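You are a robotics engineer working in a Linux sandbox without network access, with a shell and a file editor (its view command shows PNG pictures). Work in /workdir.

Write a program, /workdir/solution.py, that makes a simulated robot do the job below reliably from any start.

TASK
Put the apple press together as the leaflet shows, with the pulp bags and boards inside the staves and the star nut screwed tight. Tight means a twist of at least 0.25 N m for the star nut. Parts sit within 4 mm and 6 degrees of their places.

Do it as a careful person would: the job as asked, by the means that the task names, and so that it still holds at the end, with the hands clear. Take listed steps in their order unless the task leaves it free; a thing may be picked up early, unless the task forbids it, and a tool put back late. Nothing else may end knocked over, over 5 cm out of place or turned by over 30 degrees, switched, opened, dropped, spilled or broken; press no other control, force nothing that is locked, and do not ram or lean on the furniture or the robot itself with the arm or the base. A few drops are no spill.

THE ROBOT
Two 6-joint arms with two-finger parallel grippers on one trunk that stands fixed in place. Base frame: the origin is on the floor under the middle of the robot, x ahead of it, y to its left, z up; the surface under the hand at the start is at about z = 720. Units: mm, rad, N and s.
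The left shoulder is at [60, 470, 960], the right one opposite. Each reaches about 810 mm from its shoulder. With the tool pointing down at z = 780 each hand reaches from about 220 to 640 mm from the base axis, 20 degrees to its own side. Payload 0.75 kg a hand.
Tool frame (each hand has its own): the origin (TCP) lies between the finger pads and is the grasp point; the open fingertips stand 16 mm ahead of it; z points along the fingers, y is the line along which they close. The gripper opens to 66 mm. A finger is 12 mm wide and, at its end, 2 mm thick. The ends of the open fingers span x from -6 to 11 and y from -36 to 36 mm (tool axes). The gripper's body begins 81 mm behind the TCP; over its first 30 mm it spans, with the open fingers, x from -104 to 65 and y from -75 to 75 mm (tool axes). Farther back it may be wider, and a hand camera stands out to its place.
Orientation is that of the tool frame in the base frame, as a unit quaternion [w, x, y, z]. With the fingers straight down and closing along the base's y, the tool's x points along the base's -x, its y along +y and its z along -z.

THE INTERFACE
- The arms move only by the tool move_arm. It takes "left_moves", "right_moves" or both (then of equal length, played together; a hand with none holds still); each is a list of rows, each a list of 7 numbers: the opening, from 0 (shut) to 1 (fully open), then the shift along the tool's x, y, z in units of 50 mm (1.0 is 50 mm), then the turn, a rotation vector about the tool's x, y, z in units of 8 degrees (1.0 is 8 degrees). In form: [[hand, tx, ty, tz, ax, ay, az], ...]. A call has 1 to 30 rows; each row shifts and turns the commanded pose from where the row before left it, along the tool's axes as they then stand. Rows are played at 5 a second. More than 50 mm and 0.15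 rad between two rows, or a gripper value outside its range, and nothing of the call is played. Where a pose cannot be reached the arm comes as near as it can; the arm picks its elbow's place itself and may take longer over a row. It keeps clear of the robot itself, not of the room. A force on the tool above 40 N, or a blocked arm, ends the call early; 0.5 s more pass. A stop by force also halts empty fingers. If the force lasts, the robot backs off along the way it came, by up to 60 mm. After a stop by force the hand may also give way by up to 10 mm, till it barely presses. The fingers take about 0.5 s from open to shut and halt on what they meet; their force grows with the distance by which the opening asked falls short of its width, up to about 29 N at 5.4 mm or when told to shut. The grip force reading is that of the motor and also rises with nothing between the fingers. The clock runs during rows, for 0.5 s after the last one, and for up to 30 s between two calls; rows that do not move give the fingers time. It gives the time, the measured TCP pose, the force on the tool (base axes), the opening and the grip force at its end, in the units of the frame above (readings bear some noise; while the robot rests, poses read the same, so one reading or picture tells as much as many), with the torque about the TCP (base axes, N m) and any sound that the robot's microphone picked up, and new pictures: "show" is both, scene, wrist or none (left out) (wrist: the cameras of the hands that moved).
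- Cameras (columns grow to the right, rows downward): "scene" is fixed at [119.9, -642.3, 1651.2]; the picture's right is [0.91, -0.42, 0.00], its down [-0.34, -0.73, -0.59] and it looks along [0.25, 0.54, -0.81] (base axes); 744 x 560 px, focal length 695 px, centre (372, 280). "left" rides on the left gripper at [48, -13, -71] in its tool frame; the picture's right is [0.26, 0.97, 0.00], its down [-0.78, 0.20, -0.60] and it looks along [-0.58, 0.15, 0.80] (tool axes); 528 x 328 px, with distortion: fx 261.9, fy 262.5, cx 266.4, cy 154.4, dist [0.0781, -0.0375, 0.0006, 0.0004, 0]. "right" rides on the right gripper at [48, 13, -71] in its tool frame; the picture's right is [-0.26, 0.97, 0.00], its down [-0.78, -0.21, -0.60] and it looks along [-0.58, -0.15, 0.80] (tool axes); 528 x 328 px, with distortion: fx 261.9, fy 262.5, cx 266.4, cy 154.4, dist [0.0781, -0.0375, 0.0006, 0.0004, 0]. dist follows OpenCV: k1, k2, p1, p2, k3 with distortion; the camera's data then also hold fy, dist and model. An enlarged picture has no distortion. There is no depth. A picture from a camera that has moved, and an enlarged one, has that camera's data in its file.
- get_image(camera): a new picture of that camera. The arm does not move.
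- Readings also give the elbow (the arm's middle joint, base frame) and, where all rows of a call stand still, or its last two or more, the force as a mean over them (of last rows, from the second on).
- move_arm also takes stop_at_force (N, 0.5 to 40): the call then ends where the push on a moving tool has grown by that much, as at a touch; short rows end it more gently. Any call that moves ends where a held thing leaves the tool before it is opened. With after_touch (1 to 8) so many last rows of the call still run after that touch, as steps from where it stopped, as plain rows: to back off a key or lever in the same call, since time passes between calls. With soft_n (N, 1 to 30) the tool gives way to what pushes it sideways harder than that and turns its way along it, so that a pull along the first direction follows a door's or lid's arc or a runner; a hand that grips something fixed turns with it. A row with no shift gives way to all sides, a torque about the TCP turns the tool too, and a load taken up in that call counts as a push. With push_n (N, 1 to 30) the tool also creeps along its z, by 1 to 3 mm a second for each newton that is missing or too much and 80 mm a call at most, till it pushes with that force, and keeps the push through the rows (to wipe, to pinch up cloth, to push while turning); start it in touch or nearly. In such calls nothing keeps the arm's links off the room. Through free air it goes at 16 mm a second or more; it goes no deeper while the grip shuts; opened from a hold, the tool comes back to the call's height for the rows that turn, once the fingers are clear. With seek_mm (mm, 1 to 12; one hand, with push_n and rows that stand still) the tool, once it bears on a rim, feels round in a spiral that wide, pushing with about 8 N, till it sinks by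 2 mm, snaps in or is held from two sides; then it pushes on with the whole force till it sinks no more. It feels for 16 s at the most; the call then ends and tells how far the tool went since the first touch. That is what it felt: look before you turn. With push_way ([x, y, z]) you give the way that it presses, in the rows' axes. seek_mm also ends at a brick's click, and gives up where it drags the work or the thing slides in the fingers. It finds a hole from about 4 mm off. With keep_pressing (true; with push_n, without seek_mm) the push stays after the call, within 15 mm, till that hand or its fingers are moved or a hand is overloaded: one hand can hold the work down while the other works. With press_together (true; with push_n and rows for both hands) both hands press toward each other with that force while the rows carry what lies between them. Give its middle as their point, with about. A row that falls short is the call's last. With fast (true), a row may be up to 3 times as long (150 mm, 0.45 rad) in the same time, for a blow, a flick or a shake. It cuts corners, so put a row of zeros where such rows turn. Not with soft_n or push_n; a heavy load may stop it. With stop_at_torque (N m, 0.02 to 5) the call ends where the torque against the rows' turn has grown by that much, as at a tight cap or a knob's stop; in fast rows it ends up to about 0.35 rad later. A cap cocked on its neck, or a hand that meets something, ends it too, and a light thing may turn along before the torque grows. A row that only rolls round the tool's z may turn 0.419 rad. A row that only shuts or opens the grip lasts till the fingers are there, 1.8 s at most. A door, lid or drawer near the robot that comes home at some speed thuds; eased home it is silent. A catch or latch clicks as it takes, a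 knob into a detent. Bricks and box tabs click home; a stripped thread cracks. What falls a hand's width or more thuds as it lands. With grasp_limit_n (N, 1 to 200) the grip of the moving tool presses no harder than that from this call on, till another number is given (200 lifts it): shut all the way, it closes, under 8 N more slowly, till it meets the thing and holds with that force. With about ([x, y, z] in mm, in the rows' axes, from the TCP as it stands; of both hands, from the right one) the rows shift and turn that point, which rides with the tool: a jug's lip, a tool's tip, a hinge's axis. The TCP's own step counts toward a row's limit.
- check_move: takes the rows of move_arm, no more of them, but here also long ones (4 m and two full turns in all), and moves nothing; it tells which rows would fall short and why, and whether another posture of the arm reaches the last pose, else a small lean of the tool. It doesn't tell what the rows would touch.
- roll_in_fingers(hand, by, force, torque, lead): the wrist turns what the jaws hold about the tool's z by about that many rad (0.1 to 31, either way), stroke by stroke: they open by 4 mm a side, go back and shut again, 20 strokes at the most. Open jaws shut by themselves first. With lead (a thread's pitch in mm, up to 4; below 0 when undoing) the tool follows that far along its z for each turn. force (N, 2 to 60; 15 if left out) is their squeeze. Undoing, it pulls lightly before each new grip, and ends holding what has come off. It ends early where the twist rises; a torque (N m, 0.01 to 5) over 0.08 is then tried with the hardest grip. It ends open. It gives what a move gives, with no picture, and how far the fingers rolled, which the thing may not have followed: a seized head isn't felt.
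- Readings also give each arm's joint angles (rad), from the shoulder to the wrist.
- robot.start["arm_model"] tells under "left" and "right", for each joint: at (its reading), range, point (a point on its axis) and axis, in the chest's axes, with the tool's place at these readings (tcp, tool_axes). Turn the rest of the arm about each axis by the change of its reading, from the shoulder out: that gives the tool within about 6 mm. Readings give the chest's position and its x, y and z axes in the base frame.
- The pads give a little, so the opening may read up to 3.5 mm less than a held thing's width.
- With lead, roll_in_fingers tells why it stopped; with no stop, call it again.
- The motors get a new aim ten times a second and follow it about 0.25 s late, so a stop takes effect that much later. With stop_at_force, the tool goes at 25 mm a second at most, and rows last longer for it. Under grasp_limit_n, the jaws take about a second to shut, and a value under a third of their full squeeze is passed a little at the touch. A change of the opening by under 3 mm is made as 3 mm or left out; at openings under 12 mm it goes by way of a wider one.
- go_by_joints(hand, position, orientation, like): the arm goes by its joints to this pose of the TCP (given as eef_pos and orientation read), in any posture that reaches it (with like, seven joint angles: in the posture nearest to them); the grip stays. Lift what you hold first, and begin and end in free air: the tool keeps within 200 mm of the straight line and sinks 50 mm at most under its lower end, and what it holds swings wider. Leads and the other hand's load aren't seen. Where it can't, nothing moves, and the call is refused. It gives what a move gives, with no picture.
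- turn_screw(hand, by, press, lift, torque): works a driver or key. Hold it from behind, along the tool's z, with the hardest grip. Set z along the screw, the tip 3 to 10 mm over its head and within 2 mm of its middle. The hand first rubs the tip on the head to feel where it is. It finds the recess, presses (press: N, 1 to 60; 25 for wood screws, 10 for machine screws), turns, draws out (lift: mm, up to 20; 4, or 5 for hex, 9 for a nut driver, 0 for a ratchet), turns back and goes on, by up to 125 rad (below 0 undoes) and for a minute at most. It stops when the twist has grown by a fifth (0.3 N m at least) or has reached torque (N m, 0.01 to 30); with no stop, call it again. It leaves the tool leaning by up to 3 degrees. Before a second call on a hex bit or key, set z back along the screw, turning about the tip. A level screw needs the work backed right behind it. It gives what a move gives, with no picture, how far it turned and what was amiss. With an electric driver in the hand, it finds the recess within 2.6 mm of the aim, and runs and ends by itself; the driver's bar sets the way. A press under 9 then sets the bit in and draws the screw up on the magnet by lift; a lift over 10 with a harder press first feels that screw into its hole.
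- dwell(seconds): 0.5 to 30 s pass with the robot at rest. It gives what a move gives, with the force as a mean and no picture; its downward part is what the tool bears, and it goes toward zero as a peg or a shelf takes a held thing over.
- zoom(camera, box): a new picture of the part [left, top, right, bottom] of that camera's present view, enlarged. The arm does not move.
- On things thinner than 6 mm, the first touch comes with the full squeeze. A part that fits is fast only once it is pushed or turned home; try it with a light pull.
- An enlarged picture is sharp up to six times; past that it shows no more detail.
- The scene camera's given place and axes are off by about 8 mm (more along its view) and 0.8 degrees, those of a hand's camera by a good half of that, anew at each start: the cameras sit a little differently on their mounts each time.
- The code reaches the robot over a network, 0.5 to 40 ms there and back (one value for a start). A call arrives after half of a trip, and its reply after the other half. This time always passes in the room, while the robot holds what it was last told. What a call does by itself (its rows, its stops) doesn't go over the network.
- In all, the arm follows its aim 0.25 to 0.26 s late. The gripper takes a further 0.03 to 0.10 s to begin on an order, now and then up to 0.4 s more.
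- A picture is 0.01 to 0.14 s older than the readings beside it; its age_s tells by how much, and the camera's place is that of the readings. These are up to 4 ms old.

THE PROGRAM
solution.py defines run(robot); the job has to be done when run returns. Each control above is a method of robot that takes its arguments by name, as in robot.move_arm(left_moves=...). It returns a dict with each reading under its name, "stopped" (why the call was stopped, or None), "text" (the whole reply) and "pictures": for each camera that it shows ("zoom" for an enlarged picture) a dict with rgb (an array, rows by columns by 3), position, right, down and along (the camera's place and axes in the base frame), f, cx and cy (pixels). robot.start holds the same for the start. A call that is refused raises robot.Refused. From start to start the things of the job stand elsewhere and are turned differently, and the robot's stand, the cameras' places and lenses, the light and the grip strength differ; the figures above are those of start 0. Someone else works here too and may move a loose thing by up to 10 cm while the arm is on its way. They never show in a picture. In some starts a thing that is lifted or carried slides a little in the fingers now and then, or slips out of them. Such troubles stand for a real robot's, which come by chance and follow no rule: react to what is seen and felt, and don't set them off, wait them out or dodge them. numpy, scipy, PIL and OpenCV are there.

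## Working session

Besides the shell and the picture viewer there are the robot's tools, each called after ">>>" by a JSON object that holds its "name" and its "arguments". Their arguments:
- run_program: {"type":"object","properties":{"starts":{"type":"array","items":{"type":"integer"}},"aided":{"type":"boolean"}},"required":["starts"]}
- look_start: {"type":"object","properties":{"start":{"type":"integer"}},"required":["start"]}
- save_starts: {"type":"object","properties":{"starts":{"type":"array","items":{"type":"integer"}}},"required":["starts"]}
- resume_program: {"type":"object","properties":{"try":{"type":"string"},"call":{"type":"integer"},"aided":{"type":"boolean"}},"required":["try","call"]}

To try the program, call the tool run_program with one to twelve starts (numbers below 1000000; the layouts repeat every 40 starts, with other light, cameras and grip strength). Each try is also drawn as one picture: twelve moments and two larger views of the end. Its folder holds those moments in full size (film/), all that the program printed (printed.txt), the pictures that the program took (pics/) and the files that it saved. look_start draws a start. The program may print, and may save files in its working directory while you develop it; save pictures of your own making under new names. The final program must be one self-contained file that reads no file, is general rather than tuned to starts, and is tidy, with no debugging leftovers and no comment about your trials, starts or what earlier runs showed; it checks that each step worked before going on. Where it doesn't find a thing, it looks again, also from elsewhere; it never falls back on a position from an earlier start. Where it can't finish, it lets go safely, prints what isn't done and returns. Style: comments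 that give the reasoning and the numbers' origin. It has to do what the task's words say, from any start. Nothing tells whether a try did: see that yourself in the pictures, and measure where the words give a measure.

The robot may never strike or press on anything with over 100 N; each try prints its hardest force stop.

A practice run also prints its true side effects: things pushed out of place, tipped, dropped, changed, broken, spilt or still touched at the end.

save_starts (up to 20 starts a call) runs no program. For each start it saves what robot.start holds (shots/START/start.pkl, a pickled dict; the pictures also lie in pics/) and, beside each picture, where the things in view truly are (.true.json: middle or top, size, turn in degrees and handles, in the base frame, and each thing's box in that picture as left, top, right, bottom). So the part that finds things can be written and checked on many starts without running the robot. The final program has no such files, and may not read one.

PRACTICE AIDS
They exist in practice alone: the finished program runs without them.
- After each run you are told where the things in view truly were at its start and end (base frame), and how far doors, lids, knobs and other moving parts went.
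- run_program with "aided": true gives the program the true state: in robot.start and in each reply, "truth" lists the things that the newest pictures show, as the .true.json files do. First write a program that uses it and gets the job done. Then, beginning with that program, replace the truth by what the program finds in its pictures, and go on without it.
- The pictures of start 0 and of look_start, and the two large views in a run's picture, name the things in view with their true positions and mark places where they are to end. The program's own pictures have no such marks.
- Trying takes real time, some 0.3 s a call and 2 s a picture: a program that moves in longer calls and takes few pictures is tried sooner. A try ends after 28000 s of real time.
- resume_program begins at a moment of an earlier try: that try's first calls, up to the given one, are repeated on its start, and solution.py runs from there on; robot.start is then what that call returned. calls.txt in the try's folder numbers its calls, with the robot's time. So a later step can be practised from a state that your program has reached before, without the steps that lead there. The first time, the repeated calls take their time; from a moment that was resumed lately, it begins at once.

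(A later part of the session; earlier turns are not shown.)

```bash
cd /workdir && cat src/p75_hands.py src/p90_job.py
```

```text
# ---------------------------------------------------------------- handling

PRESS = 16.0        # mm by which a command may lead a thing that is held up; the soft arm then presses with 10 to 20 N


class Lost(Exception):
    """A thing is not where it was thought to be, on the table or in the hand."""

    def __init__(self, thing):
        super().__init__(f"a {thing.kind.name} is not where it was")
        self.thing = thing


def misfit(thing, T):
    """How far (mm, degrees) a thing is from a pose, or from the nearest that its symmetry makes the same."""
    D = inv(T) @ thing.T
    period = GRASPS[thing.kind].period
    twist = 0 if thing.kind in (BLOCK, WASHER, NUT) else math.degrees(wrap(heading(D), period))
    off = thing.middle - apply(T, thing.kind.mesh.middle)
    off[2] = max(abs(off[2]) - 2.5, 0)      # what it rests on sets its height, which pictures tell to 2.5 mm
    return np.array([np.linalg.norm(off), math.hypot(lean(D), twist)])


def wound(T, nut, angle):
    """The pose T as it is carried along when a nut at the pose `nut` is turned clockwise down its thread."""
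    x, y = nut[:2, 3]
    return shift(x, y, -PITCH * angle / (2 * math.pi)) @ turn(Z, -angle) @ shift(-x, -y) @ T


class Hands(Planner):
    """Taking things up and putting them down, under the eyes of all three cameras."""

    def __init__(self, robot):
        super().__init__(robot)
        self.sighted = {}       # each camera's pose when it was last corrected by the pan

    # Looking.

    def sees(self, camera, thing):
        return self.in_sight(camera.T, camera, samples(thing), self.bodies(but=[thing]) + self.robot_solids())

    def pictures_of(self, thing):
        """New pictures from those cameras that have a thing in sight, each first corrected by the pan if it can be."""
        pictures = []
        for camera in self.cameras:
            if self.sees(camera, thing) > 0.2:
                fresh = camera in self.sighted and apart(camera.T, self.sighted[camera])[0] < 10
                if (thing is not self.pan and not fresh and self.sees(camera, self.pan) > 0.2
                        and self.sight_pan([self.picture(camera, samples(self.pan))])):
                    self.sighted[camera] = camera.T
                pictures.append(self.picture(camera, samples(thing), 14))
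        return pictures

    def look(self, thing, doubts, about=None, least=LIKE_ENOUGH - 0.05):
        """Fit a thing anew, allowing that it has moved by each of `doubts` in turn.  Returns whether it was seen.

        A wider doubt wins only by a clearly better fit, as it gives more room to a false one.
        """
        pictures = self.pictures_of(thing)
        if not pictures:
            return False
        before, best = self.belief.P.copy(), (least - 0.05, None, None)
        for doubt in doubts:
            thing.loosen(doubt, about)
            fit = self.fit(thing, pictures)
            if fit.likeness > best[0] + 0.05:
                best = fit.likeness, fit, self.belief.P
            self.belief.P = before.copy()
            if fit.likeness > 0.5 and fit.surprise < 4.5:
                break
        if best[1]:
            self.belief.P = best[2]
            best[1].accept()
        return bool(best[1])

    def look_in_hand(self, arm):
        """See how a thing sits in the fingers now: it can slide along the pads and turn between them."""
        thing = arm.load
        doubts = [spread((1, 0.2, 1), (0.3, 1.5, 0.3)), spread((4, 0.5, 4), (1.5, 6, 1.5)), spread((8, 1, 8), (4, 18, 4))]
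        if arm.dropped:
            raise Lost(thing)
        return self.look(thing, doubts, arm.tool @ shift(*PAD))

    def check_pan(self):
        """The pan stands free, so it may have been shifted with all that is in it."""
        shares = {camera: self.sees(camera, self.pan) for camera in self.cameras}
        # Filled, it shows mostly faint edges: its likeness is then about 0.3, and under 0.1 if it is 3 mm off.
        if self.look(self.pan, [spread((mm, mm, 0), (0, 0, mm / 2)) for mm in (0.15, 3, 14)], least=0.2):
            self.sighted.update({camera: camera.T for camera in shares if shares[camera] > 0.2})
        elif max(shares.values()) > 0.5:
            raise Lost(self.pan)

    def watch(self, arm, points, postures, thing, anew=False):
        """Have the other hand's camera on these points of a thing, well clear of these postures of this arm.

        A held thing turns most easily about the line along which the fingers close, which shows best along that line.
        """
        other, closing = self.other(arm), arm.tool_at(postures[0])[:3, 1]
        avoid = Placed([s for q in postures for s in arm.with_load(q)])
        screens = arm.solids(postures[0])
        eye = other.camera.T
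        if (not anew and np.linalg.norm(eye[:3, 3] - points.mean(0)) < 400 and abs(eye[:3, 2] @ closing) > 0.4
                and Placed(other.solids()).gap(avoid, 40) >= 40
                and self.in_sight(eye, other.camera, points, self.bodies([thing]) + screens + other.solids()) > 0.7):
            return

        def cost(T, _):
            sameness = np.maximum(0, 1 - np.linalg.norm(T[:, :3, 3] - eye[:3, 3], axis=1) / 150)
            return -2.5 * np.abs(T[:, :3, 2] @ closing) + 5 * anew * sameness

        for share, far in ((0.85, 340), (0.6, 430), (0.35, 600)):
            q = self.viewpoint(other, points, (210, far), (10, 60), cost, share, [thing], avoid, screens)
            way = q is not None and self.route(other, other.q, q)
            if way:
                return other.follow(other.through(way))
        self.go(other, HOME)

    # Taking.

    def approach(self, arm, T):
        """Go to a tool pose, the other arm drawing back if it stands too near."""
        q, other = arm.joints_for(T), self.other(arm)
        if Placed(arm.with_load(q)).gap(Placed(other.solids()), 35) < 35:
            self.go(other, HOME)
        self.go(arm, q)

    def bring(self, arm, T, onward, point, within, tries):
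        """Home in on the tool pose T till a point (tool axes) is so near its line towards the pose `onward`.

        Returns how near it came.
        """
        way = unit(onward[:3, 3] - T[:3, 3])
        for k in range(tries + 1):
            miss = apply(arm.tool, point) - apply(T, point)
            aside = np.linalg.norm(np.cross(miss, way))
            if (aside < within * (1 + 0.25 * max(k - 3, 0)) and abs(miss @ way) < 2.5) or k == tries:
                return aside
            arm.home_in(T, onward)

    def hover(self, arm, T, opening, thing, leeway):
        """Go to a tool pose near a thing.  Returns whether that is still within `leeway` (mm, degrees) of its place."""
        if abs(arm.opening - opening) > 3:
            arm.set_opening(opening)
        arm.anchor()
        self.approach(arm, T)
        planned = thing.T
        if not self.look(thing, [spread((1, 1, 0.3), (0.3, 0.3, 1)), spread((6, 6, 1), (1, 1, 8))]):
            raise Lost(thing)
        return (np.array(apart(thing.T, planned)) < leeway).all()

    def reach(self, transfer):
        """Bring the open fingers round a thing.  Returns False if it is no longer where the plan took it to be."""
        arm, thing = transfer.arm, transfer.source.thing
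        opening = min(transfer.width + 2 * transfer.source.room, FULL_OPENING)
        if not self.hover(arm, thing.T @ transfer.grasp @ shift(z=-BACK), opening, thing, (6, 8)):
            return False
        tool = thing.T @ transfer.grasp
        # The hand is put in line while its fingertips are still short of the thing, and once more round it.
        for short, within in ((26, 1.5), (0, 2.0)):
            arm.glide(tool @ shift(z=-short), speed=0.35)
            self.bring(arm, tool @ shift(z=-short), tool @ shift(z=10), PAD, within, 3)
        return True

    def take(self, transfer):
        arm, berth, thing = transfer.arm, transfer.source, transfer.source.thing
        if not self.reach(transfer):
            return False
        if not arm.pinch(transfer.width):
            self.let_go(arm, transfer.width + 2 * berth.room)
            raise Lost(thing)
        self.hold(arm, thing)
        # Pinched askew, it may or may not turn square to the pads.
        askew = math.degrees(math.acos(np.abs(transfer.grasp[:3, 1]).max()))
        thing.loosen(spread(0, (0, 0, 0.6 * askew)), thing.T @ pose(apply(transfer.grasp, PAD)))
        arm.glide(*[w @ arm.tool for w in berth.way], speed=0.35)
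        return True

    def hold(self, arm, thing):
        """The pads centre the thing and turn it square to them; along them it may be anywhere near."""
        arm.load, arm.gripped = thing, arm.width
        thing.put(thing.T, spread(0, 0), arm)
        thing.loosen(spread((2, 1.2, 2), (1.5, 3, 2)), arm.tool @ shift(*PAD))

    # Putting down.

    def let_go(self, arm, opening):
        if arm.load:
            arm.load.put(arm.load.T, spread(1, 1))
        arm.load = None
        arm.set_opening(opening)
        arm.glide(arm.tool @ shift(z=-BACK), gain=0)

    def arrive(self, transfer):
        """Bring the held thing to just over the mouth of its berth.  Returns False if the plan no longer holds."""
        arm, berth, thing = transfer.arm, transfer.target, transfer.arm.load

        def tool(way):
            return way @ transfer.goal @ inv(thing.local)

        def steady():
            """Whether the thing is seen, and sits in the fingers much as the plan took it to."""
            if not self.look_in_hand(arm):
                self.watch(arm, points, postures, thing, anew=True)
                if not self.look_in_hand(arm):
                    raise Lost(thing)
            return (np.array(apart(inv(thing.local), transfer.grasp)) < (4, 4)).all()

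        low, high = berth.way[0], berth.way[-1]
        postures = [arm.joints_for(tool(w)) for w in berth.way + [shift(z=60) @ high]]
        postures += self.sweep(arm, tool(np.eye(4)), transfer.goal, berth.stroke)
        points = np.r_[samples(thing, low @ transfer.goal), samples(thing, high @ transfer.goal)]
        self.watch(arm, points, postures, thing)
        self.check_pan()
        if (np.array(apart(self.pan.T, berth.landmark)) > (5, 4)).any():
            return False
        if berth.seat:
            transfer.goal = self.pan.T @ inv(berth.landmark) @ transfer.goal
        self.approach(arm, tool(high))
        if not steady():
            return False
        arm.glide(*[tool(w) for w in berth.way[::-1]], speed=0.35, gain=0.4)
        within = berth.seat.within if berth.seat else 3
        if steady() and self.bring(arm, tool(low), tool(np.eye(4)), thing.local[:3, 3], within, 6) < within + 1.2:
            return True
        arm.glide(*[w @ inv(low) @ arm.tool for w in berth.way[1:]], speed=0.35, gain=0)
        return False

    def sink(self, arm, goal, height):
        """Push the held thing down, by its command, till it would be so high over the pose `goal` or is held up."""
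        while True:
            left = arm.load.T[2, 3] - goal[2, 3] - height
            step = min(left, PRESS - arm.lead)
            if step > 1:
                arm.nudge(*[-Z * s for s in np.linspace(0, step, math.ceil(step / 3) + 1)[1:]])
            if step <= 1 or step == left:
                return arm.load.T[2, 3] - goal[2, 3]

    def enter(self, arm, goal, mouth):
        """Get the held thing through the mouth of its seat.  Returns whether it went in.

        Where it catches, the soft arm presses it on the rim with some 7 N while a small circle finds the opening.
        """
        height = self.sink(arm, goal, max(mouth - 11, 0))
        for radius in (2.5, 3.5):
            if height > mouth - 5.5:
                arm.nudge(*[radius * (rot(Z * rad(a)) @ X) for a in range(0, 361, 45)], np.zeros(3))
                height = arm.load.T[2, 3] - goal[2, 3]
        return height <= mouth - 5.5

    def sweep(self, arm, T, nut, angle):
        """Postures all through a stroke from the tool pose T, and drawn back from those."""
        return [arm.joints_for(wound(T, nut, a) @ shift(z=z))
                for a in np.arange(0, angle + 0.01, rad(30)) for z in (0, -BACK)]

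    def wind(self, arm, T, nut, angle, pace=7, **options):
        """Take the tool from pose T round a nut at that pose, at so many degrees a row."""
        poses = [wound(T, nut, angle * share) for share in eased(abs(angle) / rad(pace))]
        arm.follow(list(arm.joints_for(np.array(poses))), **options)

    def deliver(self, transfer, leeway):
        """Put the held thing down within `leeway` (mm, degrees) of its berth.  Returns False if it is still held."""
        if not self.arrive(transfer):
            return False
        arm, berth, thing, goal = transfer.arm, transfer.target, transfer.arm.load, transfer.goal
        mouth = berth.seat.mouth if berth.seat else 0
        if not mouth or self.enter(arm, goal, mouth):
            # Pressed hard, the arm would give way sideways and drag the thing along.
            if self.sink(arm, goal, -1.0) > 2.5 and mouth:
                self.sink(arm, goal, -2.0)
            if berth.stroke:
                self.wind(arm, shift(z=-2) @ goal @ inv(thing.local), goal, berth.stroke, gain=0)
            if self.look_in_hand(arm) and (misfit(thing, goal) < leeway).all():
                self.let_go(arm, arm.gripped + 1 + 2 * berth.room)
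                return True
        rise = shift(z=goal[2, 3] - thing.T[2, 3])
        arm.glide(*[w @ rise @ arm.tool for w in berth.way], speed=0.3, gain=0)
        return False


# --------------------------------------------------------------------- job

NUT_DOWN = 171.5        # the washer's top, over the table
TWIST = 0.45            # N m beyond the joints' friction.  The task asks 0.25; at about 1.1 the whole press turns.
FREE_RUN = rad(1200)    # the nut has 4 1/4 turns to go, so after its first stroke it surely runs free this far
CREEP = rad(4)          # a tight nut's twist grows by 0.1 N m a degree, so such a step cannot turn the press


class Job(Shoves):
    """The leaflet's steps, each part checked in its place before the next."""

    def __init__(self, robot):
        super().__init__(robot)
        self.tight, self.turned = False, 0.0
        self.friction = [0.15]      # the torques read on the nut while it ran free

    def held(self):
        return [arm.load for arm in self.arms if arm.load]

    def haunts(self, thing):
        """The hollows under a thing into which it may have dropped: its seats, and the sockets of the staves."""
        places = [self.pan.T @ seat.local for step in STEPS for seat in self.open_seats(step) if seat.kind is thing.kind]
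        if thing.kind is STAVE:
            places += [T for T in self.all_of(TRAY)[0].T @ SOCKETS if self.vacant(STAVE, T)]
        aside = [np.linalg.norm((apply(T, thing.kind.mesh.middle) - thing.middle)[:2]) for T in places]
        return [places[k] for k in np.argsort(aside)[:2] if aside[k] < 25]

    def find_in_hand(self, thing):
        """Look for a held thing that may have swung far round between the pads.  Returns whether it was seen."""
        arm, before = thing.holder, thing.local
        for degrees in (25, -25, 50, -50, 0):
            thing.put(arm.tool @ shift(*PAD) @ turn(Y, rad(degrees)) @ shift(*-PAD) @ before, spread(1, 1), arm)
            if self.look(thing, [spread((5, 1, 5), (2, 9, 2))], arm.tool @ shift(*PAD), least=0.4):
                return True
        return False

    def set_down(self, thing):
        """Put a held thing on the table by feel: standing or lying if it can be, or else just as it is held."""
        arm, rests = thing.holder, [rest for rest, _ in thing.kind.rests] + [thing.kind.resting(thing.T)]
        transfer = self.park(self.source(thing), rests)
        self.approach(arm, transfer.target.way[-1] @ transfer.goal @ transfer.grasp)
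        self.sink(arm, transfer.goal, -2.0)
        self.let_go(arm, arm.gripped + 12)

    def find_again(self, thing):
        """Look for a thing that was moved or has fallen: where it was, then near there, then all over the table."""
        if thing.holder and not thing.holder.dropped:
            if self.find_in_hand(thing):
                return
            self.set_down(thing)
        x, y, _ = thing.middle
        arm, thing.seat = thing.holder, None
        places = [thing.T] if thing in self.things and not arm else []
        self.things = [t for t in self.things if t is not thing]
        if arm:
            thing.put(thing.T, spread(4, 4))
            arm.load = None
            self.let_go(arm, arm.gripped + 8)
        for T in places or self.haunts(thing):
            thing.put(T, spread(4, 4))
            self.things.append(thing)
            if not self.confirm([thing]):
                return
            self.things.remove(thing)
        near = np.clip([x - 140, x + 140, y - 140, y + 140], WORK_AREA[[0, 0, 2, 2]], WORK_AREA[[1, 1, 3, 3]])
        for region in (near, WORK_AREA):
            if not self.hunt([thing], self.cover(region, 3), region):
                return
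        raise Stuck(f"a {thing.kind.name} was lost")

    def draw_off(self, arm):
        """Get an arm that was stopped off whatever it has met."""
        if arm.dropped:
            raise Lost(arm.load)
        if arm.load:
            arm.glide(shift(z=25) @ arm.tool, gain=0)
        else:
            self.let_go(arm, arm.width + 8)

    def attempt(self, step, *arguments):
        """Try a step.  If it is cut short, make sure again of where things are and return None."""
        try:
            return step(*arguments)
        except Stuck as trouble:
            print("Trying another way:", trouble)
            return None
        except (Interrupted, Lost) as trouble:
            troubles = [trouble]
        for _ in range(6):
            try:
                if isinstance(troubles[-1], Lost):
                    self.find_again(troubles[-1].thing)
                else:
                    self.draw_off(troubles[-1].arm)
                troubles.pop()
            except (Interrupted, Lost) as trouble:
                troubles = [t for t in troubles if isinstance(t, Lost)] + [trouble]
            if not troubles:
                return None
        raise Stuck("one mishap led to another")

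    def move_once(self, seat, things, detour, whim, leeway):
        """One transfer towards a seat.  Returns the thing if it was put down, else None."""
        shove = None if self.held() else self.coaxing(things)
        if shove:
            if self.make(shove):
                self.find_again(shove.thing)
            return None
        transfer = self.plan(seat, self.held() or things, detour, whim)
        thing = transfer.source.thing
        if not (thing.holder or self.take(transfer)):
            return None
        if not self.deliver(transfer, leeway if transfer.target.seat else (10, 2.5)):
            return None
        if not self.look(thing, [spread(0.5, 0.5), spread((4, 4, 1), (2, 2, 5)), spread((8, 8, 2), 10)]):
            raise Lost(thing)
        return thing

    def settle(self, thing, seat):
        """From now on it goes with the pan.  What it rests on tells its height and level better than a picture."""
        x, y, _ = thing.middle
        middle = thing.kind.mesh.middle
        level = shift(x, y, TABLE + seat.local[2, 3] + middle[2]) @ turn(Z, heading(thing.T)) @ shift(*-middle)
        thing.put(level, spread(0.8, 0.8), self.pan)
        thing.seat = seat

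    def fill(self, seat):
        things, stops, failures = self.loose(seat.kind), 0, 0
        for attempt in range(25):
            # The task allows 4 mm and 6 degrees.  Some of that is kept for what the cameras may miss, and a
            # board has to leave room for the staves as well.
            leeway = np.minimum(np.array((2.0, 3.2) if seat.kind is BOARD else (2.8, 4.0)) + attempt / 12, (3.2, 4.8))
            # Each stop makes another less welcome, lest a part be passed to and fro; a hold that keeps failing is given up.
            detour = -DETOUR if self.held() and failures % 6 == 5 else DETOUR * 3 ** min(stops, 3)
            moved = self.attempt(self.move_once, seat, things, detour, min(0.4 * failures, 1.5), leeway)
            for thing in self.loose(seat.kind):
                if not thing.holder and (misfit(thing, self.pan.T @ seat.local) < leeway + 0.5).all():
                    return self.settle(thing, seat)
            things, stops, failures = ([moved], stops + 1, 0) if moved else (things, stops, failures + 1)
        raise Stuck(f"a {seat.kind.name} would not go into its place")

    # The nut.

    def follow_nut(self, nut):
        """See how far round and down the nut is.  Returns its height over the washer."""
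        if not self.look(nut, [spread((0.5, 0.5, 1), (0.3, 0.3, 4)), spread(3, (2, 2, 15))]):
            raise Lost(nut)
        return nut.T[2, 3] - TABLE - NUT_DOWN

    def spin(self, arm, nut, tool, stroke):
        """A quick stroke on a nut that should run free.  If it does not, all further strokes are slow."""
        try:
            self.wind(arm, tool, nut.T, stroke, gain=0, stop_at_torque=TWIST)
            free = arm.torque < TWIST
        except Interrupted:
            free = False
        self.turned += stroke if free else FREE_RUN

    def creep(self, arm, nut, tool, stroke):
        """A stroke of small steps.  It ends, with the nut tight, where the twist has grown and the hand is held back."""
        for step in range(round(stroke / CREEP)):
            start = wound(tool, nut.T, step * CREEP)
            self.wind(arm, start, nut.T, CREEP, gain=0)
            twist, behind = arm.torque - max(np.median(self.friction), 0.15), heading(arm.tool @ inv(start)) + CREEP
            if twist > TWIST and (behind > rad(1.5) or twist > 1.8 * TWIST):
                self.tight = True
                return
            self.friction.append(arm.torque)

    def screw(self, nut):
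        """Stroke by stroke, with the hand leaning as far as its reach demands."""
        berths = [Berth(self, nut, nut.T, [], 8.5, toll, stroke=stroke) for toll, stroke in STROKES]
        grip = Transfer(self.arms, [(berth, Held(nut, berth.grasps)) for berth in berths])
        if not grip:
            raise Stuck("no hand can turn the nut")
        arm, stroke = grip.chosen().arm, grip.source.stroke
        self.watch(arm, samples(nut), self.sweep(arm, nut.T @ grip.grasp, nut.T, stroke), nut)
        if not self.reach(grip):
            return
        start = nut.T
        for _ in range(round(3 * 2 * math.pi / stroke)):
            height, tool = self.follow_nut(nut), nut.T @ grip.grasp
            # A nut that has slipped round is taken anew.
            if apart(arm.tool, tool)[1] > 8 or apart(nut.T, start)[1] > 15 or not arm.pinch(grip.width):
                break
            quick = self.turned + stroke <= FREE_RUN and height > 1.5
            (self.spin if quick else self.creep)(arm, nut, shift(z=-1) @ tool, stroke)
            turned = wrap(heading(tool @ inv(arm.tool)) - stroke / 2) + stroke / 2
            nut.put(wound(nut.T, nut.T, turned) @ turn(Z, stroke), spread((0.5, 0.5, 1), (0.5, 0.5, 2)), self.pan)
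            arm.set_opening(FULL_OPENING)
            if turned < stroke - rad(6) or self.tight:
                break
            end = shift(z=-PITCH * stroke / (2 * math.pi)) @ wound(tool, nut.T, stroke)
            self.wind(arm, end, nut.T, -stroke, gain=0.3)
        self.let_go(arm, FULL_OPENING)

    def tighten(self):
        nut, = self.all_of(NUT)
        for _ in range(10):
            if np.linalg.norm((nut.T - self.pan.T)[:2, 3]) > 8:
                nut.seat, self.turned = None, 0.0
                self.fill(NUT_SEAT)
            nut.seat = NUT_SEAT
            self.attempt(self.screw, nut)
            if self.tight:
                return
        raise Stuck("the nut would not come tight")

    # The whole job.

    def put_in(self, kind):
        self.later = self.order(kind)
        for seat in list(self.later):
            del self.later[seat]
            self.fill(seat)

    def work(self):
        for arm in self.arms:
            arm.anchor()
        self.survey()
        for kind in dict.fromkeys(step[0].kind for step in STEPS):
            self.put_in(kind)
        self.tighten()

    def undone(self):
        names = [seat.kind.name for step in STEPS for seat in self.open_seats(step)]
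        parts = [f"put in {names.count(name)} x {name}" for name in dict.fromkeys(names)]
        return ", ".join(parts + ["screw the nut tight"] * (not self.tight))

    def withdraw(self):
        """Leave with empty hands, clear of the work."""
        for _ in range(4):
            for thing in self.held():
                self.attempt(self.set_down, thing)
        for arm in sorted(self.arms, key=lambda a: np.linalg.norm(a.tool[:3, 3] - shoulder(a.sign))):
            self.go(arm, HOME)


def run(robot):
    job = Job(robot)
    for step in (job.work, job.withdraw):
        try:
            step()
        except (Stuck, Lost, Interrupted, robot.Refused) as trouble:
            print("Stopped:", trouble)
    print("Not done: " + job.undone() if job.undone() else "The press is put together and its nut is tight.")
```

```bash
cd /workdir && cat src/p72_survey.py
```

```text
# ------------------------------------------------------------------ survey

WORK_AREA = np.array([170, 780, -680, 600])     # x from, to, y from, to: the table as far as an arm reaches
TILE = 10.0             # the table is mapped in squares of this size
TILES = np.array([[(x, y, TABLE) for y in np.arange(*WORK_AREA[2:], TILE)] for x in np.arange(*WORK_AREA[:2], TILE)])
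# Round the rim and on the spindle's top; a camera that has these in view sees the whole pan.
PAN_POINTS = np.r_[ring(circle(92, 16), 46), [[0, 0, SPINDLE_TOP]]]
SPOUT_POINTS = np.array([[0, -99, 30], [0, -104, 28], [0, -109, 24]])
PAN_DOUBT = spread((25, 25, 0.3), (0.03, 0.03, 5))      # it stands flat on the table
LIKE_ENOUGH = 0.33      # close up, parts come to a likeness of 0.45 to 0.8, and grain and shadows to under 0.25


def samples(thing, T=None):
    """Some points all over a thing's surface, a little outside it; of the pan, those that parts do not cover."""
    if thing.kind is PAN:
        return apply(thing.T, PAN_POINTS)
    mesh = thing.kind.mesh
    some = slice(None, None, len(mesh.points) // 40 + 1)
    return apply(thing.T if T is None else T, mesh.points[some] + 0.5 * mesh.outward[some])


class Survey(Cell):
    """Finding the pan, calibrating on it, and finding everything else."""

    def __init__(self, robot):
        super().__init__(robot)
        self.pan = None
        self.bare = np.zeros(TILES.shape[:2])       # above 0 where the table was seen with nothing on it
        self.probe = Thing(self.belief, PAN, np.eye(4), spread(1, 1))      # stands in for candidates

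    def nearest_arm(self, point):
        return min(self.arms, key=lambda arm: np.linalg.norm(point - shoulder(arm.sign)))

    def weigh(self, kind, T, doubt, pictures):
        """Fit a candidate: its likeness and its pose."""
        self.probe.kind = kind
        self.probe.put(T, doubt)
        fit = Fit(self.probe, pictures, self.bodies())
        return fit.likeness, fit.T

    # The pan is the landmark for everything else.

    def find_pan(self):
        for arm in sorted(self.arms, key=lambda a: abs(a.tool[1, 3])):
            self.go(arm, HOME)
        for x, y in ((430, -30), (430, -30), (400, -220), (400, 160), (560, -30)):
            arm = self.arms[y < 0] if abs(y) > 100 else self.arms[self.random.integers(2)]
            q = self.viewpoint(arm, np.array([[x, y, TABLE + 40]]), (380, 430), (62, 88))
            if q is not None:
                self.go(arm, q)
                pictures = [self.picture(arm.camera)]
                weighed = [self.weigh(PAN, T, spread((6, 6, 0.3), (0.03, 0.03, 8)), pictures)
                           for T in search(PAN, pictures, WORK_AREA, TABLE, 5)]
                value, T = max(weighed, key=lambda w: w[0], default=(0, None))
                if value > LIKE_ENOUGH:
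                    self.pan = self.add(PAN, shift(*T[:2, 3], TABLE) @ turn(Z, heading(T)), PAN_DOUBT)
                    return
        raise Stuck("the pan was not found")

    def calibrate(self):
        """Show the pan to each hand's camera from all sorts of postures."""
        views = []
        for arm in sorted(self.arms, key=lambda a: -effort(a.q, HOME)):
            been = [arm.q]

            def sameness(_, q):
                distance = np.min([np.linalg.norm((q - b) * [2, 2, 2, 1, 1.5, 0.7], axis=1) for b in been], 0)
                return -2.5 * np.minimum(distance, 1.8)

            for elevation in ((65, 88), (50, 70), (30, 50), (55, 80), (30, 50), (40, 60)):
                points = samples(self.pan)
                q = self.viewpoint(arm, points, (240, 380), elevation, sameness, 0.75)
                if q is not None:
                    self.go(arm, q)
                    been.append(q)
                    views.append((self.picture(arm.camera, points, 35), [a.reading for a in self.arms]))
                    self.sight_pan([views[-1][0]])
            self.go(arm, HOME)
        # The first fits began degrees off, where errors do not add up linearly.  So all are done again.
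        now = [a.reading for a in self.arms]
        for owner in self.arms + [a.camera for a in self.arms]:
            self.belief.restart(owner.block, np.diag(owner.doubt ** 2))
        self.pan.put(self.pan.T, PAN_DOUBT)
        good = []
        for picture, readings in views + [(None, now)]:
            for arm, reading in zip(self.arms, readings):
                arm.arrive(reading)
            if picture and self.sight_pan([picture]):
                good.append(picture.freeze())
        if any(sum(p.camera is a.camera for p in good) < 3 for a in self.arms):
            raise Stuck("the arms could not be calibrated on the pan")
        self.find_spout(good)

    def sight_pan(self, pictures):
        """Correct cameras and arms by the pan, where these pictures show enough of it."""
        fit = self.fit(self.pan, pictures)
        good = fit.amount > 40 and fit.likeness > 0.3 and fit.surprise < 9
        if good:
            fit.accept()
        return good

    def find_spout(self, pictures):
        """Turn the pan's frame by whole pockets till its -y is where something red sticks out from the rim."""
        ways = [self.pan.T @ turn(Z, rad(30 * k)) for k in range(12)]
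        red = []
        for T in ways:
            points = apply(T, SPOUT_POINTS)
            red.append(np.mean([0] + [v for p in pictures
                                      for v in p.colour_of(points, "red")[self.outside_pan(p, points)]]))
        order = np.argsort(red)
        if red[order[-1]] < red[order[-2]] + 0.15:
            raise Stuck("the pan's spout was not made out")
        self.pan.relabel(turn(Z, rad(30 * order[-1])))

    def outside_pan(self, picture, points):
        """Which points a picture shows against something else than the pan."""
        eye = picture.T[:3, 3]
        beyond = points + (points - eye) * ((points[:, 2] - TABLE - 10) / (eye[2] - points[:, 2]))[:, None]
        return unhidden(picture, beyond, self.bodies())

    # The loose things.

    def cover(self, region, times):
        """Wide pictures, frozen, that show each place in a region so many times."""
        places = np.stack(np.meshgrid(np.arange(*region[:2], 45.0), np.arange(*region[2:], 45.0), TABLE + 25),
                          -1).reshape(-1, 3)
        places = places[np.linalg.norm(places - self.pan.middle, axis=1) > 110]
        lacking, pictures, eyes = np.full(len(places), float(times)), [], [np.zeros(3)]
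        near = np.linalg.norm(places[:, None] - places, axis=2) < 130

        def sameness(T, _):
            return -np.minimum(np.min([np.linalg.norm(T[:, :3, 3] - e, axis=1) for e in eyes], 0), 150) / 100

        for arm in sorted(self.arms, key=lambda a: -effort(a.q, HOME)):
            mine = np.array([self.nearest_arm(p) is arm for p in places])
            for _ in range(3 * times):
                worst = np.argmax(near @ (lacking * mine))
                if near[worst] @ (lacking * mine) < 5:
                    break
                some = near[worst] & (lacking > 0)
                q = self.viewpoint(arm, places[some], (300, 420), (48, 85), sameness, 0.7)
                if q is None:
                    lacking[some] *= 0.4
                    continue
                self.go(arm, q)
                pictures.append(self.picture(arm.camera))
                self.sight_pan(pictures[-1:])
                eyes.append(pictures[-1].freeze().T[:3, 3])
                seen = unhidden(pictures[-1], places, self.bodies()) & (np.linalg.norm(places - eyes[-1], axis=1) < 540)
                lacking = np.maximum(lacking - seen, 0)
        return pictures

    def candidates(self, kind, pictures, region, count, level=(TABLE + BOARD_TOP) / 2):
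        """Places in frozen pictures where a thing of this kind may be, as (likeness, pose), the surest first."""
        weighed = []
        for T in search(kind, pictures, region, level, count):
            middle = apply(T, kind.mesh.middle)
            near = [p for p in pictures if unhidden(p, middle[None], self.bodies())[0]]
            near = sorted(near, key=lambda p: np.linalg.norm(p.T[:3, 3] - middle) / p.f)[:4]
            if near and (kind in (RACK, LEAFLET) or self.off_table(middle) < 2 * TILE):
                doubt = spread((6, 6, 0.5), (0.1, 0.1, 2)) if kind in (RACK, LEAFLET) else spread(4, 4)
                value, T = self.weigh(kind, T, doubt, near)
                weighed.append((value * (0.7 if len(near) == 1 else 1), T))
        return sorted(weighed, key=lambda w: -w[0])

    def vacant(self, kind, T):
        """Whether a thing could be at T without lying in another."""
        others = Placed([s for t in self.things if t.kind not in (MAT, TRAY) for s in t.solids()])
        return Placed([(s, T) for s in kind.solids]).gap(others, 0) > -5

    def confirm(self, things):
        """Look closely at each thing from two directions.  Those that prove not to be there are returned."""
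        ways = {t: [-Z] for t in things}        # from which it has been looked at
        good = {t: [] for t in things}          # the pictures that show it
        false = []

        def novelty(thing, eyes):
            way = (eyes - thing.middle) / np.linalg.norm(eyes - thing.middle, axis=-1, keepdims=True)
            return np.min([np.linalg.norm(way - old, axis=-1) for old in ways[thing]], 0)

        def note(thing, way, picture):
            ways[thing].append(way)
            good[thing] += [picture.freeze()] if picture else []
            if len(good[thing]) == 2:
                self.ground(thing, good.pop(thing))
            elif len(ways[thing]) - len(good[thing]) > 2:
                false.append(thing)
                del good[thing]

        while good:
            target = min(good, key=lambda t: min(np.linalg.norm(t.middle - a.tool[:3, 3]) for a in self.arms))
            arm, q = self.nearest_arm(target.middle), None
            for share, far in ((0.9, 320), (0.6, 450)):
                q = q if q is not None else self.viewpoint(
                    arm, samples(target), (190, far), (35, 85),
                    lambda T, _: -4 * np.minimum(novelty(target, T[:, :3, 3]), 0.6), share, but=[target])
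            if q is None:
                note(target, Z, None)
                continue
            self.go(arm, q)
            eye = arm.camera.T[:3, 3]
            for thing in list(good):
                bodies = self.bodies(but=[thing]) + self.robot_solids()
                if thing is target or (novelty(thing, eye) > 0.4 and np.linalg.norm(eye - thing.middle) < 400 and
                                       self.in_sight(arm.camera.T, arm.camera, samples(thing), bodies) > 0.9):
                    picture = self.picture(arm.camera, samples(thing), 22)
                    fit = self.fit(thing, [picture])
                    if thing.kind is HOOP and fit.likeness > LIKE_ENOUGH:
                        self.find_lugs(thing, fit)
                        fit = self.fit(thing, [picture])
                    note(thing, unit(eye - thing.middle), picture if fit.likeness > LIKE_ENOUGH else None)
        return false

    def ground(self, thing, pictures):
        """Fit a thing to these pictures: flat on what is under it, unless some other pose fits clearly better.

        Left free, an outline can slip onto a shadow or an inner edge, which makes it some millimetres too low.
        """
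        free = self.fit(thing, pictures)
        thing.put(free.T, spread(1.5, 1.5))
        T, (x, y, z) = thing.T, thing.middle
        rest = max((rest for rest, _ in thing.kind.rests), key=lambda rest: T[2, :3] @ rest[2, :3])
        level = BOARD_TOP if self.on_board(thing.middle[None]) else TABLE
        height = level + apply(rest, thing.kind.mesh.middle)[2]
        R = rot(np.cross(T[:3, :3] @ rest[2, :3], Z)) @ T[:3, :3]
        flat = pose((x, y, height), R) @ shift(*-thing.kind.mesh.middle)
        corners = apply(flat, thing.kind.mesh.corners)
        # What sticks into a board when laid flat on the table is in truth propped on that board's edge.
        propped = level == TABLE and self.on_board(corners[corners[:, 2] < BOARD_TOP - 2], 3).any()
        if T[2, :3] @ rest[2, :3] > math.cos(rad(15)) and abs(z - height) < 14 and not propped:
            thing.put(flat, spread((4, 4, 0.3), (0.3, 0.3, 3)))
            fit = self.fit(thing, pictures)
            if fit.likeness > free.likeness - 0.08:
                thing.put(fit.T, spread((1.2, 1.2, 0.4), (0.4, 0.4, 1)))
            else:
                thing.put(T, spread(1.5, 1.5))

    def on_board(self, points, inset=0):
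        """Which of these points lie over one of the work boards, by at least so many mm."""
        over = np.zeros(len(points), bool)
        for board in self.all_of(MAT) + self.all_of(TRAY):
            corners, at = board.kind.solids[0].corners[:, :2], apply(inv(board.T), points)[:, :2]
            over |= ((at > corners.min(0) + inset) & (at < corners.max(0) - inset)).all(1)
        return over

    def find_lugs(self, hoop, fit):
        """The band fits equally well at any turn and outweighs the lugs, so they are sought by themselves."""
        lugs, turns = Mesh(*LUGS), np.radians(np.arange(-90, 90, 2.0))
        support = np.zeros(len(turns))
        for picture, d in zip(fit.pictures, fit.delta.reshape(-1, 7)):
            for k, angle in enumerate(turns):
                o = Outline(picture, lugs, moved(fit.start, d) @ turn(Z, angle), picture.robot_solids)
                edges = picture.edges_at(o.uv, direction_bins(o.normals), 2)
                red = picture.colour_at(o.within, "red")
                support[k] += o.weights @ (edges + 0.3 * red) / (o.weights.sum() + 10)
        best = turns[np.argmax(support + 0.02 * (turns == 0))]
        if abs(best) > rad(3):
            hoop.relabel(turn(Z, best))
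            hoop.loosen(spread(0, (0, 0, 2)))

    def hunt(self, things, pictures, region):
        """Find these things in frozen pictures, and make sure of each.  Returns those that were not found."""
        self.things = [t for t in self.things if t not in things]
        kinds = dict.fromkeys(t.kind for t in things)
        places = {k: [T for value, T in self.candidates(k, pictures, region, 3 + 3 * sum(t.kind is k for t in things))
                      if value > 0.15] for k in kinds}
        missing = list(things)
        for _ in range(4):
            tried = []
            for thing in missing:
                places[thing.kind] = [T for T in places[thing.kind] if self.vacant(thing.kind, T)]
                if places[thing.kind]:
                    thing.put(places[thing.kind].pop(0), spread(4, 4))
                    self.things.append(thing)
                    tried.append(thing)
            if not tried:
                break
            false = self.confirm(tried)
            self.things = [t for t in self.things if t not in false]
            missing = [t for t in missing if t not in self.things]
        return missing

    def find_leaflet(self):
        """It stands behind the pan, higher than anything else."""
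        x, y = self.pan.T[:2, 3]
        pictures = []
        for arm in self.arms * 2:
            q = self.viewpoint(arm, np.array([[x + 250, y, TABLE + 110]]), (430, 600), (25, 55),
                               lambda T, _: -3 * T[:, 0, 2])
            if q is not None:
                self.go(arm, q)
                pictures.append(self.picture(arm.camera).freeze())
                self.go(arm, HOME)
            if len(pictures) > 1:
                for value, T in self.candidates(LEAFLET, pictures, (x + 150, x + 480, y - 300, y + 300), 4, TABLE)[:1]:
                    if value > LIKE_ENOUGH:
                        self.add(LEAFLET, T, spread(2, 1))
                        self.unexplored = UNEXPLORED[:1]
                        return
        raise Stuck("the leaflet was not found")

    def best_views(self, pictures, kind, T):
        return sorted(pictures, key=lambda p: -unhidden(p, apply(T, kind.mesh.points[::7])).sum())[:4]

    def find_rack(self, pictures):
        """The staves and the work board that they stand on."""
        def wooden(T):
            points = apply(T, ring(rectangle(100, 200) + [170, 0], 0))
            return np.mean([0] + [v for p in pictures for v in p.colour_of(points, "beech")[unhidden(p, points)]])

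        value, T = max(self.candidates(RACK, pictures, WORK_AREA, 4, BOARD_TOP), key=lambda c: c[0], default=(0, None))
        if value > 0.25:
            # Shifted by one socket it would fit nearly as well, so those places are weighed too.
            near = self.best_views(pictures, RACK, T)
            T = max((self.weigh(RACK, T @ shift(x, y), spread((2, 2, 0.5), (0.1, 0.1, 1)), near)
                     for x, y in ((0, 0), (0, 44), (0, -44), (62, 0), (-62, 0))), key=lambda w: w[0])[1]
            # Its board goes on for 250 mm on one side of the staves.
            T = max((T, T @ turn(Z, math.pi)), key=wooden)
            self.add(TRAY, T, spread(1, 0.5))
            for socket in SOCKETS:
                self.add(STAVE, T @ socket, spread((1.5, 1.5, 1), (1, 1, 2)))

    def square_patch(self):
        """How well (2 at best) and where the table's map shows a gap like the other work board, beyond the pan."""
        y, rack = self.pan.T[1, 3], self.all_of(TRAY)[0].T[1, 3]
        grid, found = np.moveaxis(np.mgrid[-24:25, -24:25] * TILE, 0, -1), []
        for angle in np.radians(np.arange(-44, 46, 2.0)):
            outside = np.abs(grid @ rot(Z * angle)[:2, :2]).max(2) - 135
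            within, around = outside < -3, (outside > 3) & (outside < 35)
            pattern = around / around.sum() - within / within.sum()
            match = cv2.filter2D(np.sign(self.bare), -1, pattern, borderType=cv2.BORDER_CONSTANT)
            match *= (TILES[..., 1] - y) * (y - rack) > 0
            found.append((match.max(), pose(TILES.reshape(-1, 3)[match.argmax()]) @ turn(Z, angle)))
        return max(found, key=lambda f: f[0])

    def find_mat(self, pictures):
        """Its edges are easily mixed up with its grain, so they only refine what the map shows."""
        value, T = self.square_patch()
        if value > 1.1:
            near = self.best_views(pictures, MAT, T)
            self.add(MAT, self.weigh(MAT, T, spread((5, 5, 0.3), (0.1, 0.1, 1.5)), near)[1], spread(2, 1))

    def map_table(self, pictures):
        """Its edges differ from start to start, and there are cloths and other things on it."""
        places = TILES.reshape(-1, 3)
        for picture in pictures:
            votes = unhidden(picture, places, self.bodies()) * (picture.colour_of(places, "blue") - 0.5)
            self.bare += votes.reshape(self.bare.shape)

    def off_table(self, points):
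        """How far (mm) points lie outside the table's outline.  The floor out there has the colour of oak."""
        known = [TILES[ndimage.binary_opening(self.bare > 0, iterations=2)]]
        known += [apply(b.T, b.kind.solids[0].corners) for b in self.all_of(MAT) + self.all_of(TRAY) + [self.pan]]
        sides = ConvexHull(np.concatenate(known)[:, :2]).equations
        return (points[..., :2] @ sides[:, :2].T + sides[:, 2]).max(-1)

    def map_under(self, parts):
        """What these hid of the table is bare as well."""
        table = self.off_table(TILES) < 0
        for part in parts:
            self.bare[table & (np.linalg.norm((TILES - part.middle)[..., :2], axis=2) < part.kind.mesh.radius + 20)] = 1

    def uncluttered(self, points):
        """Whether all these points lie over the bare table or a work board."""
        tiles = np.round((points - TILES[0, 0])[:, :2] / TILE).astype(int)
        bare = np.pad(self.bare, 1)[tuple(np.clip(tiles + 1, 0, np.array(self.bare.shape) + 1).T)] > 0
        return (bare | self.on_board(points, -TILE)).all()

    def level_under(self, kind, place, rest):
        """The height at which a thing would lie firmly there, on the bare table or a work board, or else None."""
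        points = apply(rest, kind.mesh.points)
        shadow = np.mgrid[-1:1:7j, -1:1:7j].reshape(2, -1).T * (np.abs(points).max(0)[:2] + 6)
        shadow, feet = apply(place, ring(shadow, 0)), apply(place, points[points[:, 2] < 1])
        if not self.uncluttered(shadow):
            return None
        if not self.on_board(shadow).any():
            return TABLE
        # It may stick out over a board's edge, as long as it is borne well past its middle in every direction.
        spans = (feet - feet.mean(0))[:, :2] @ circle(1, 12).T
        borne = spans[self.on_board(feet, 4)].max(0, initial=0) > 0.4 * spans.max(0)
        return BOARD_TOP if borne.all() else None

    def survey(self):
        self.find_pan()
        self.calibrate()
        self.find_leaflet()
        missing = parts = [Thing(self.belief, kind, np.eye(4), spread(1, 1))
                           for kind in (HOOP, BAG, BAG, BLOCK, NUT, WASHER, BOARD, BOARD)]
        x, y = self.pan.T[:2, 3]
        # The parts are laid out within an arm's length of the pan; failing that, the whole table is searched.
        for region in (np.clip([x - 220, x + 200, y - 480, y + 440], WORK_AREA[[0, 0, 2, 2]], WORK_AREA[[1, 1, 3, 3]]),
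                       WORK_AREA, WORK_AREA):
            pictures = self.cover(region, 3)
            if not self.all_of(TRAY):
                self.find_rack(pictures)
            self.map_table(pictures)
            if self.all_of(TRAY) and not self.all_of(MAT):
                self.find_mat(pictures)
            if self.all_of(MAT):
                missing = self.hunt(missing, pictures, WORK_AREA)
            if not missing:
                self.map_under(parts)
                self.unexplored = []
                return
        lost = [t.kind.name for t in missing] + [k.name for k in (TRAY, MAT) if not self.all_of(k)]
        raise Stuck("not found: " + ", ".join(lost))
```

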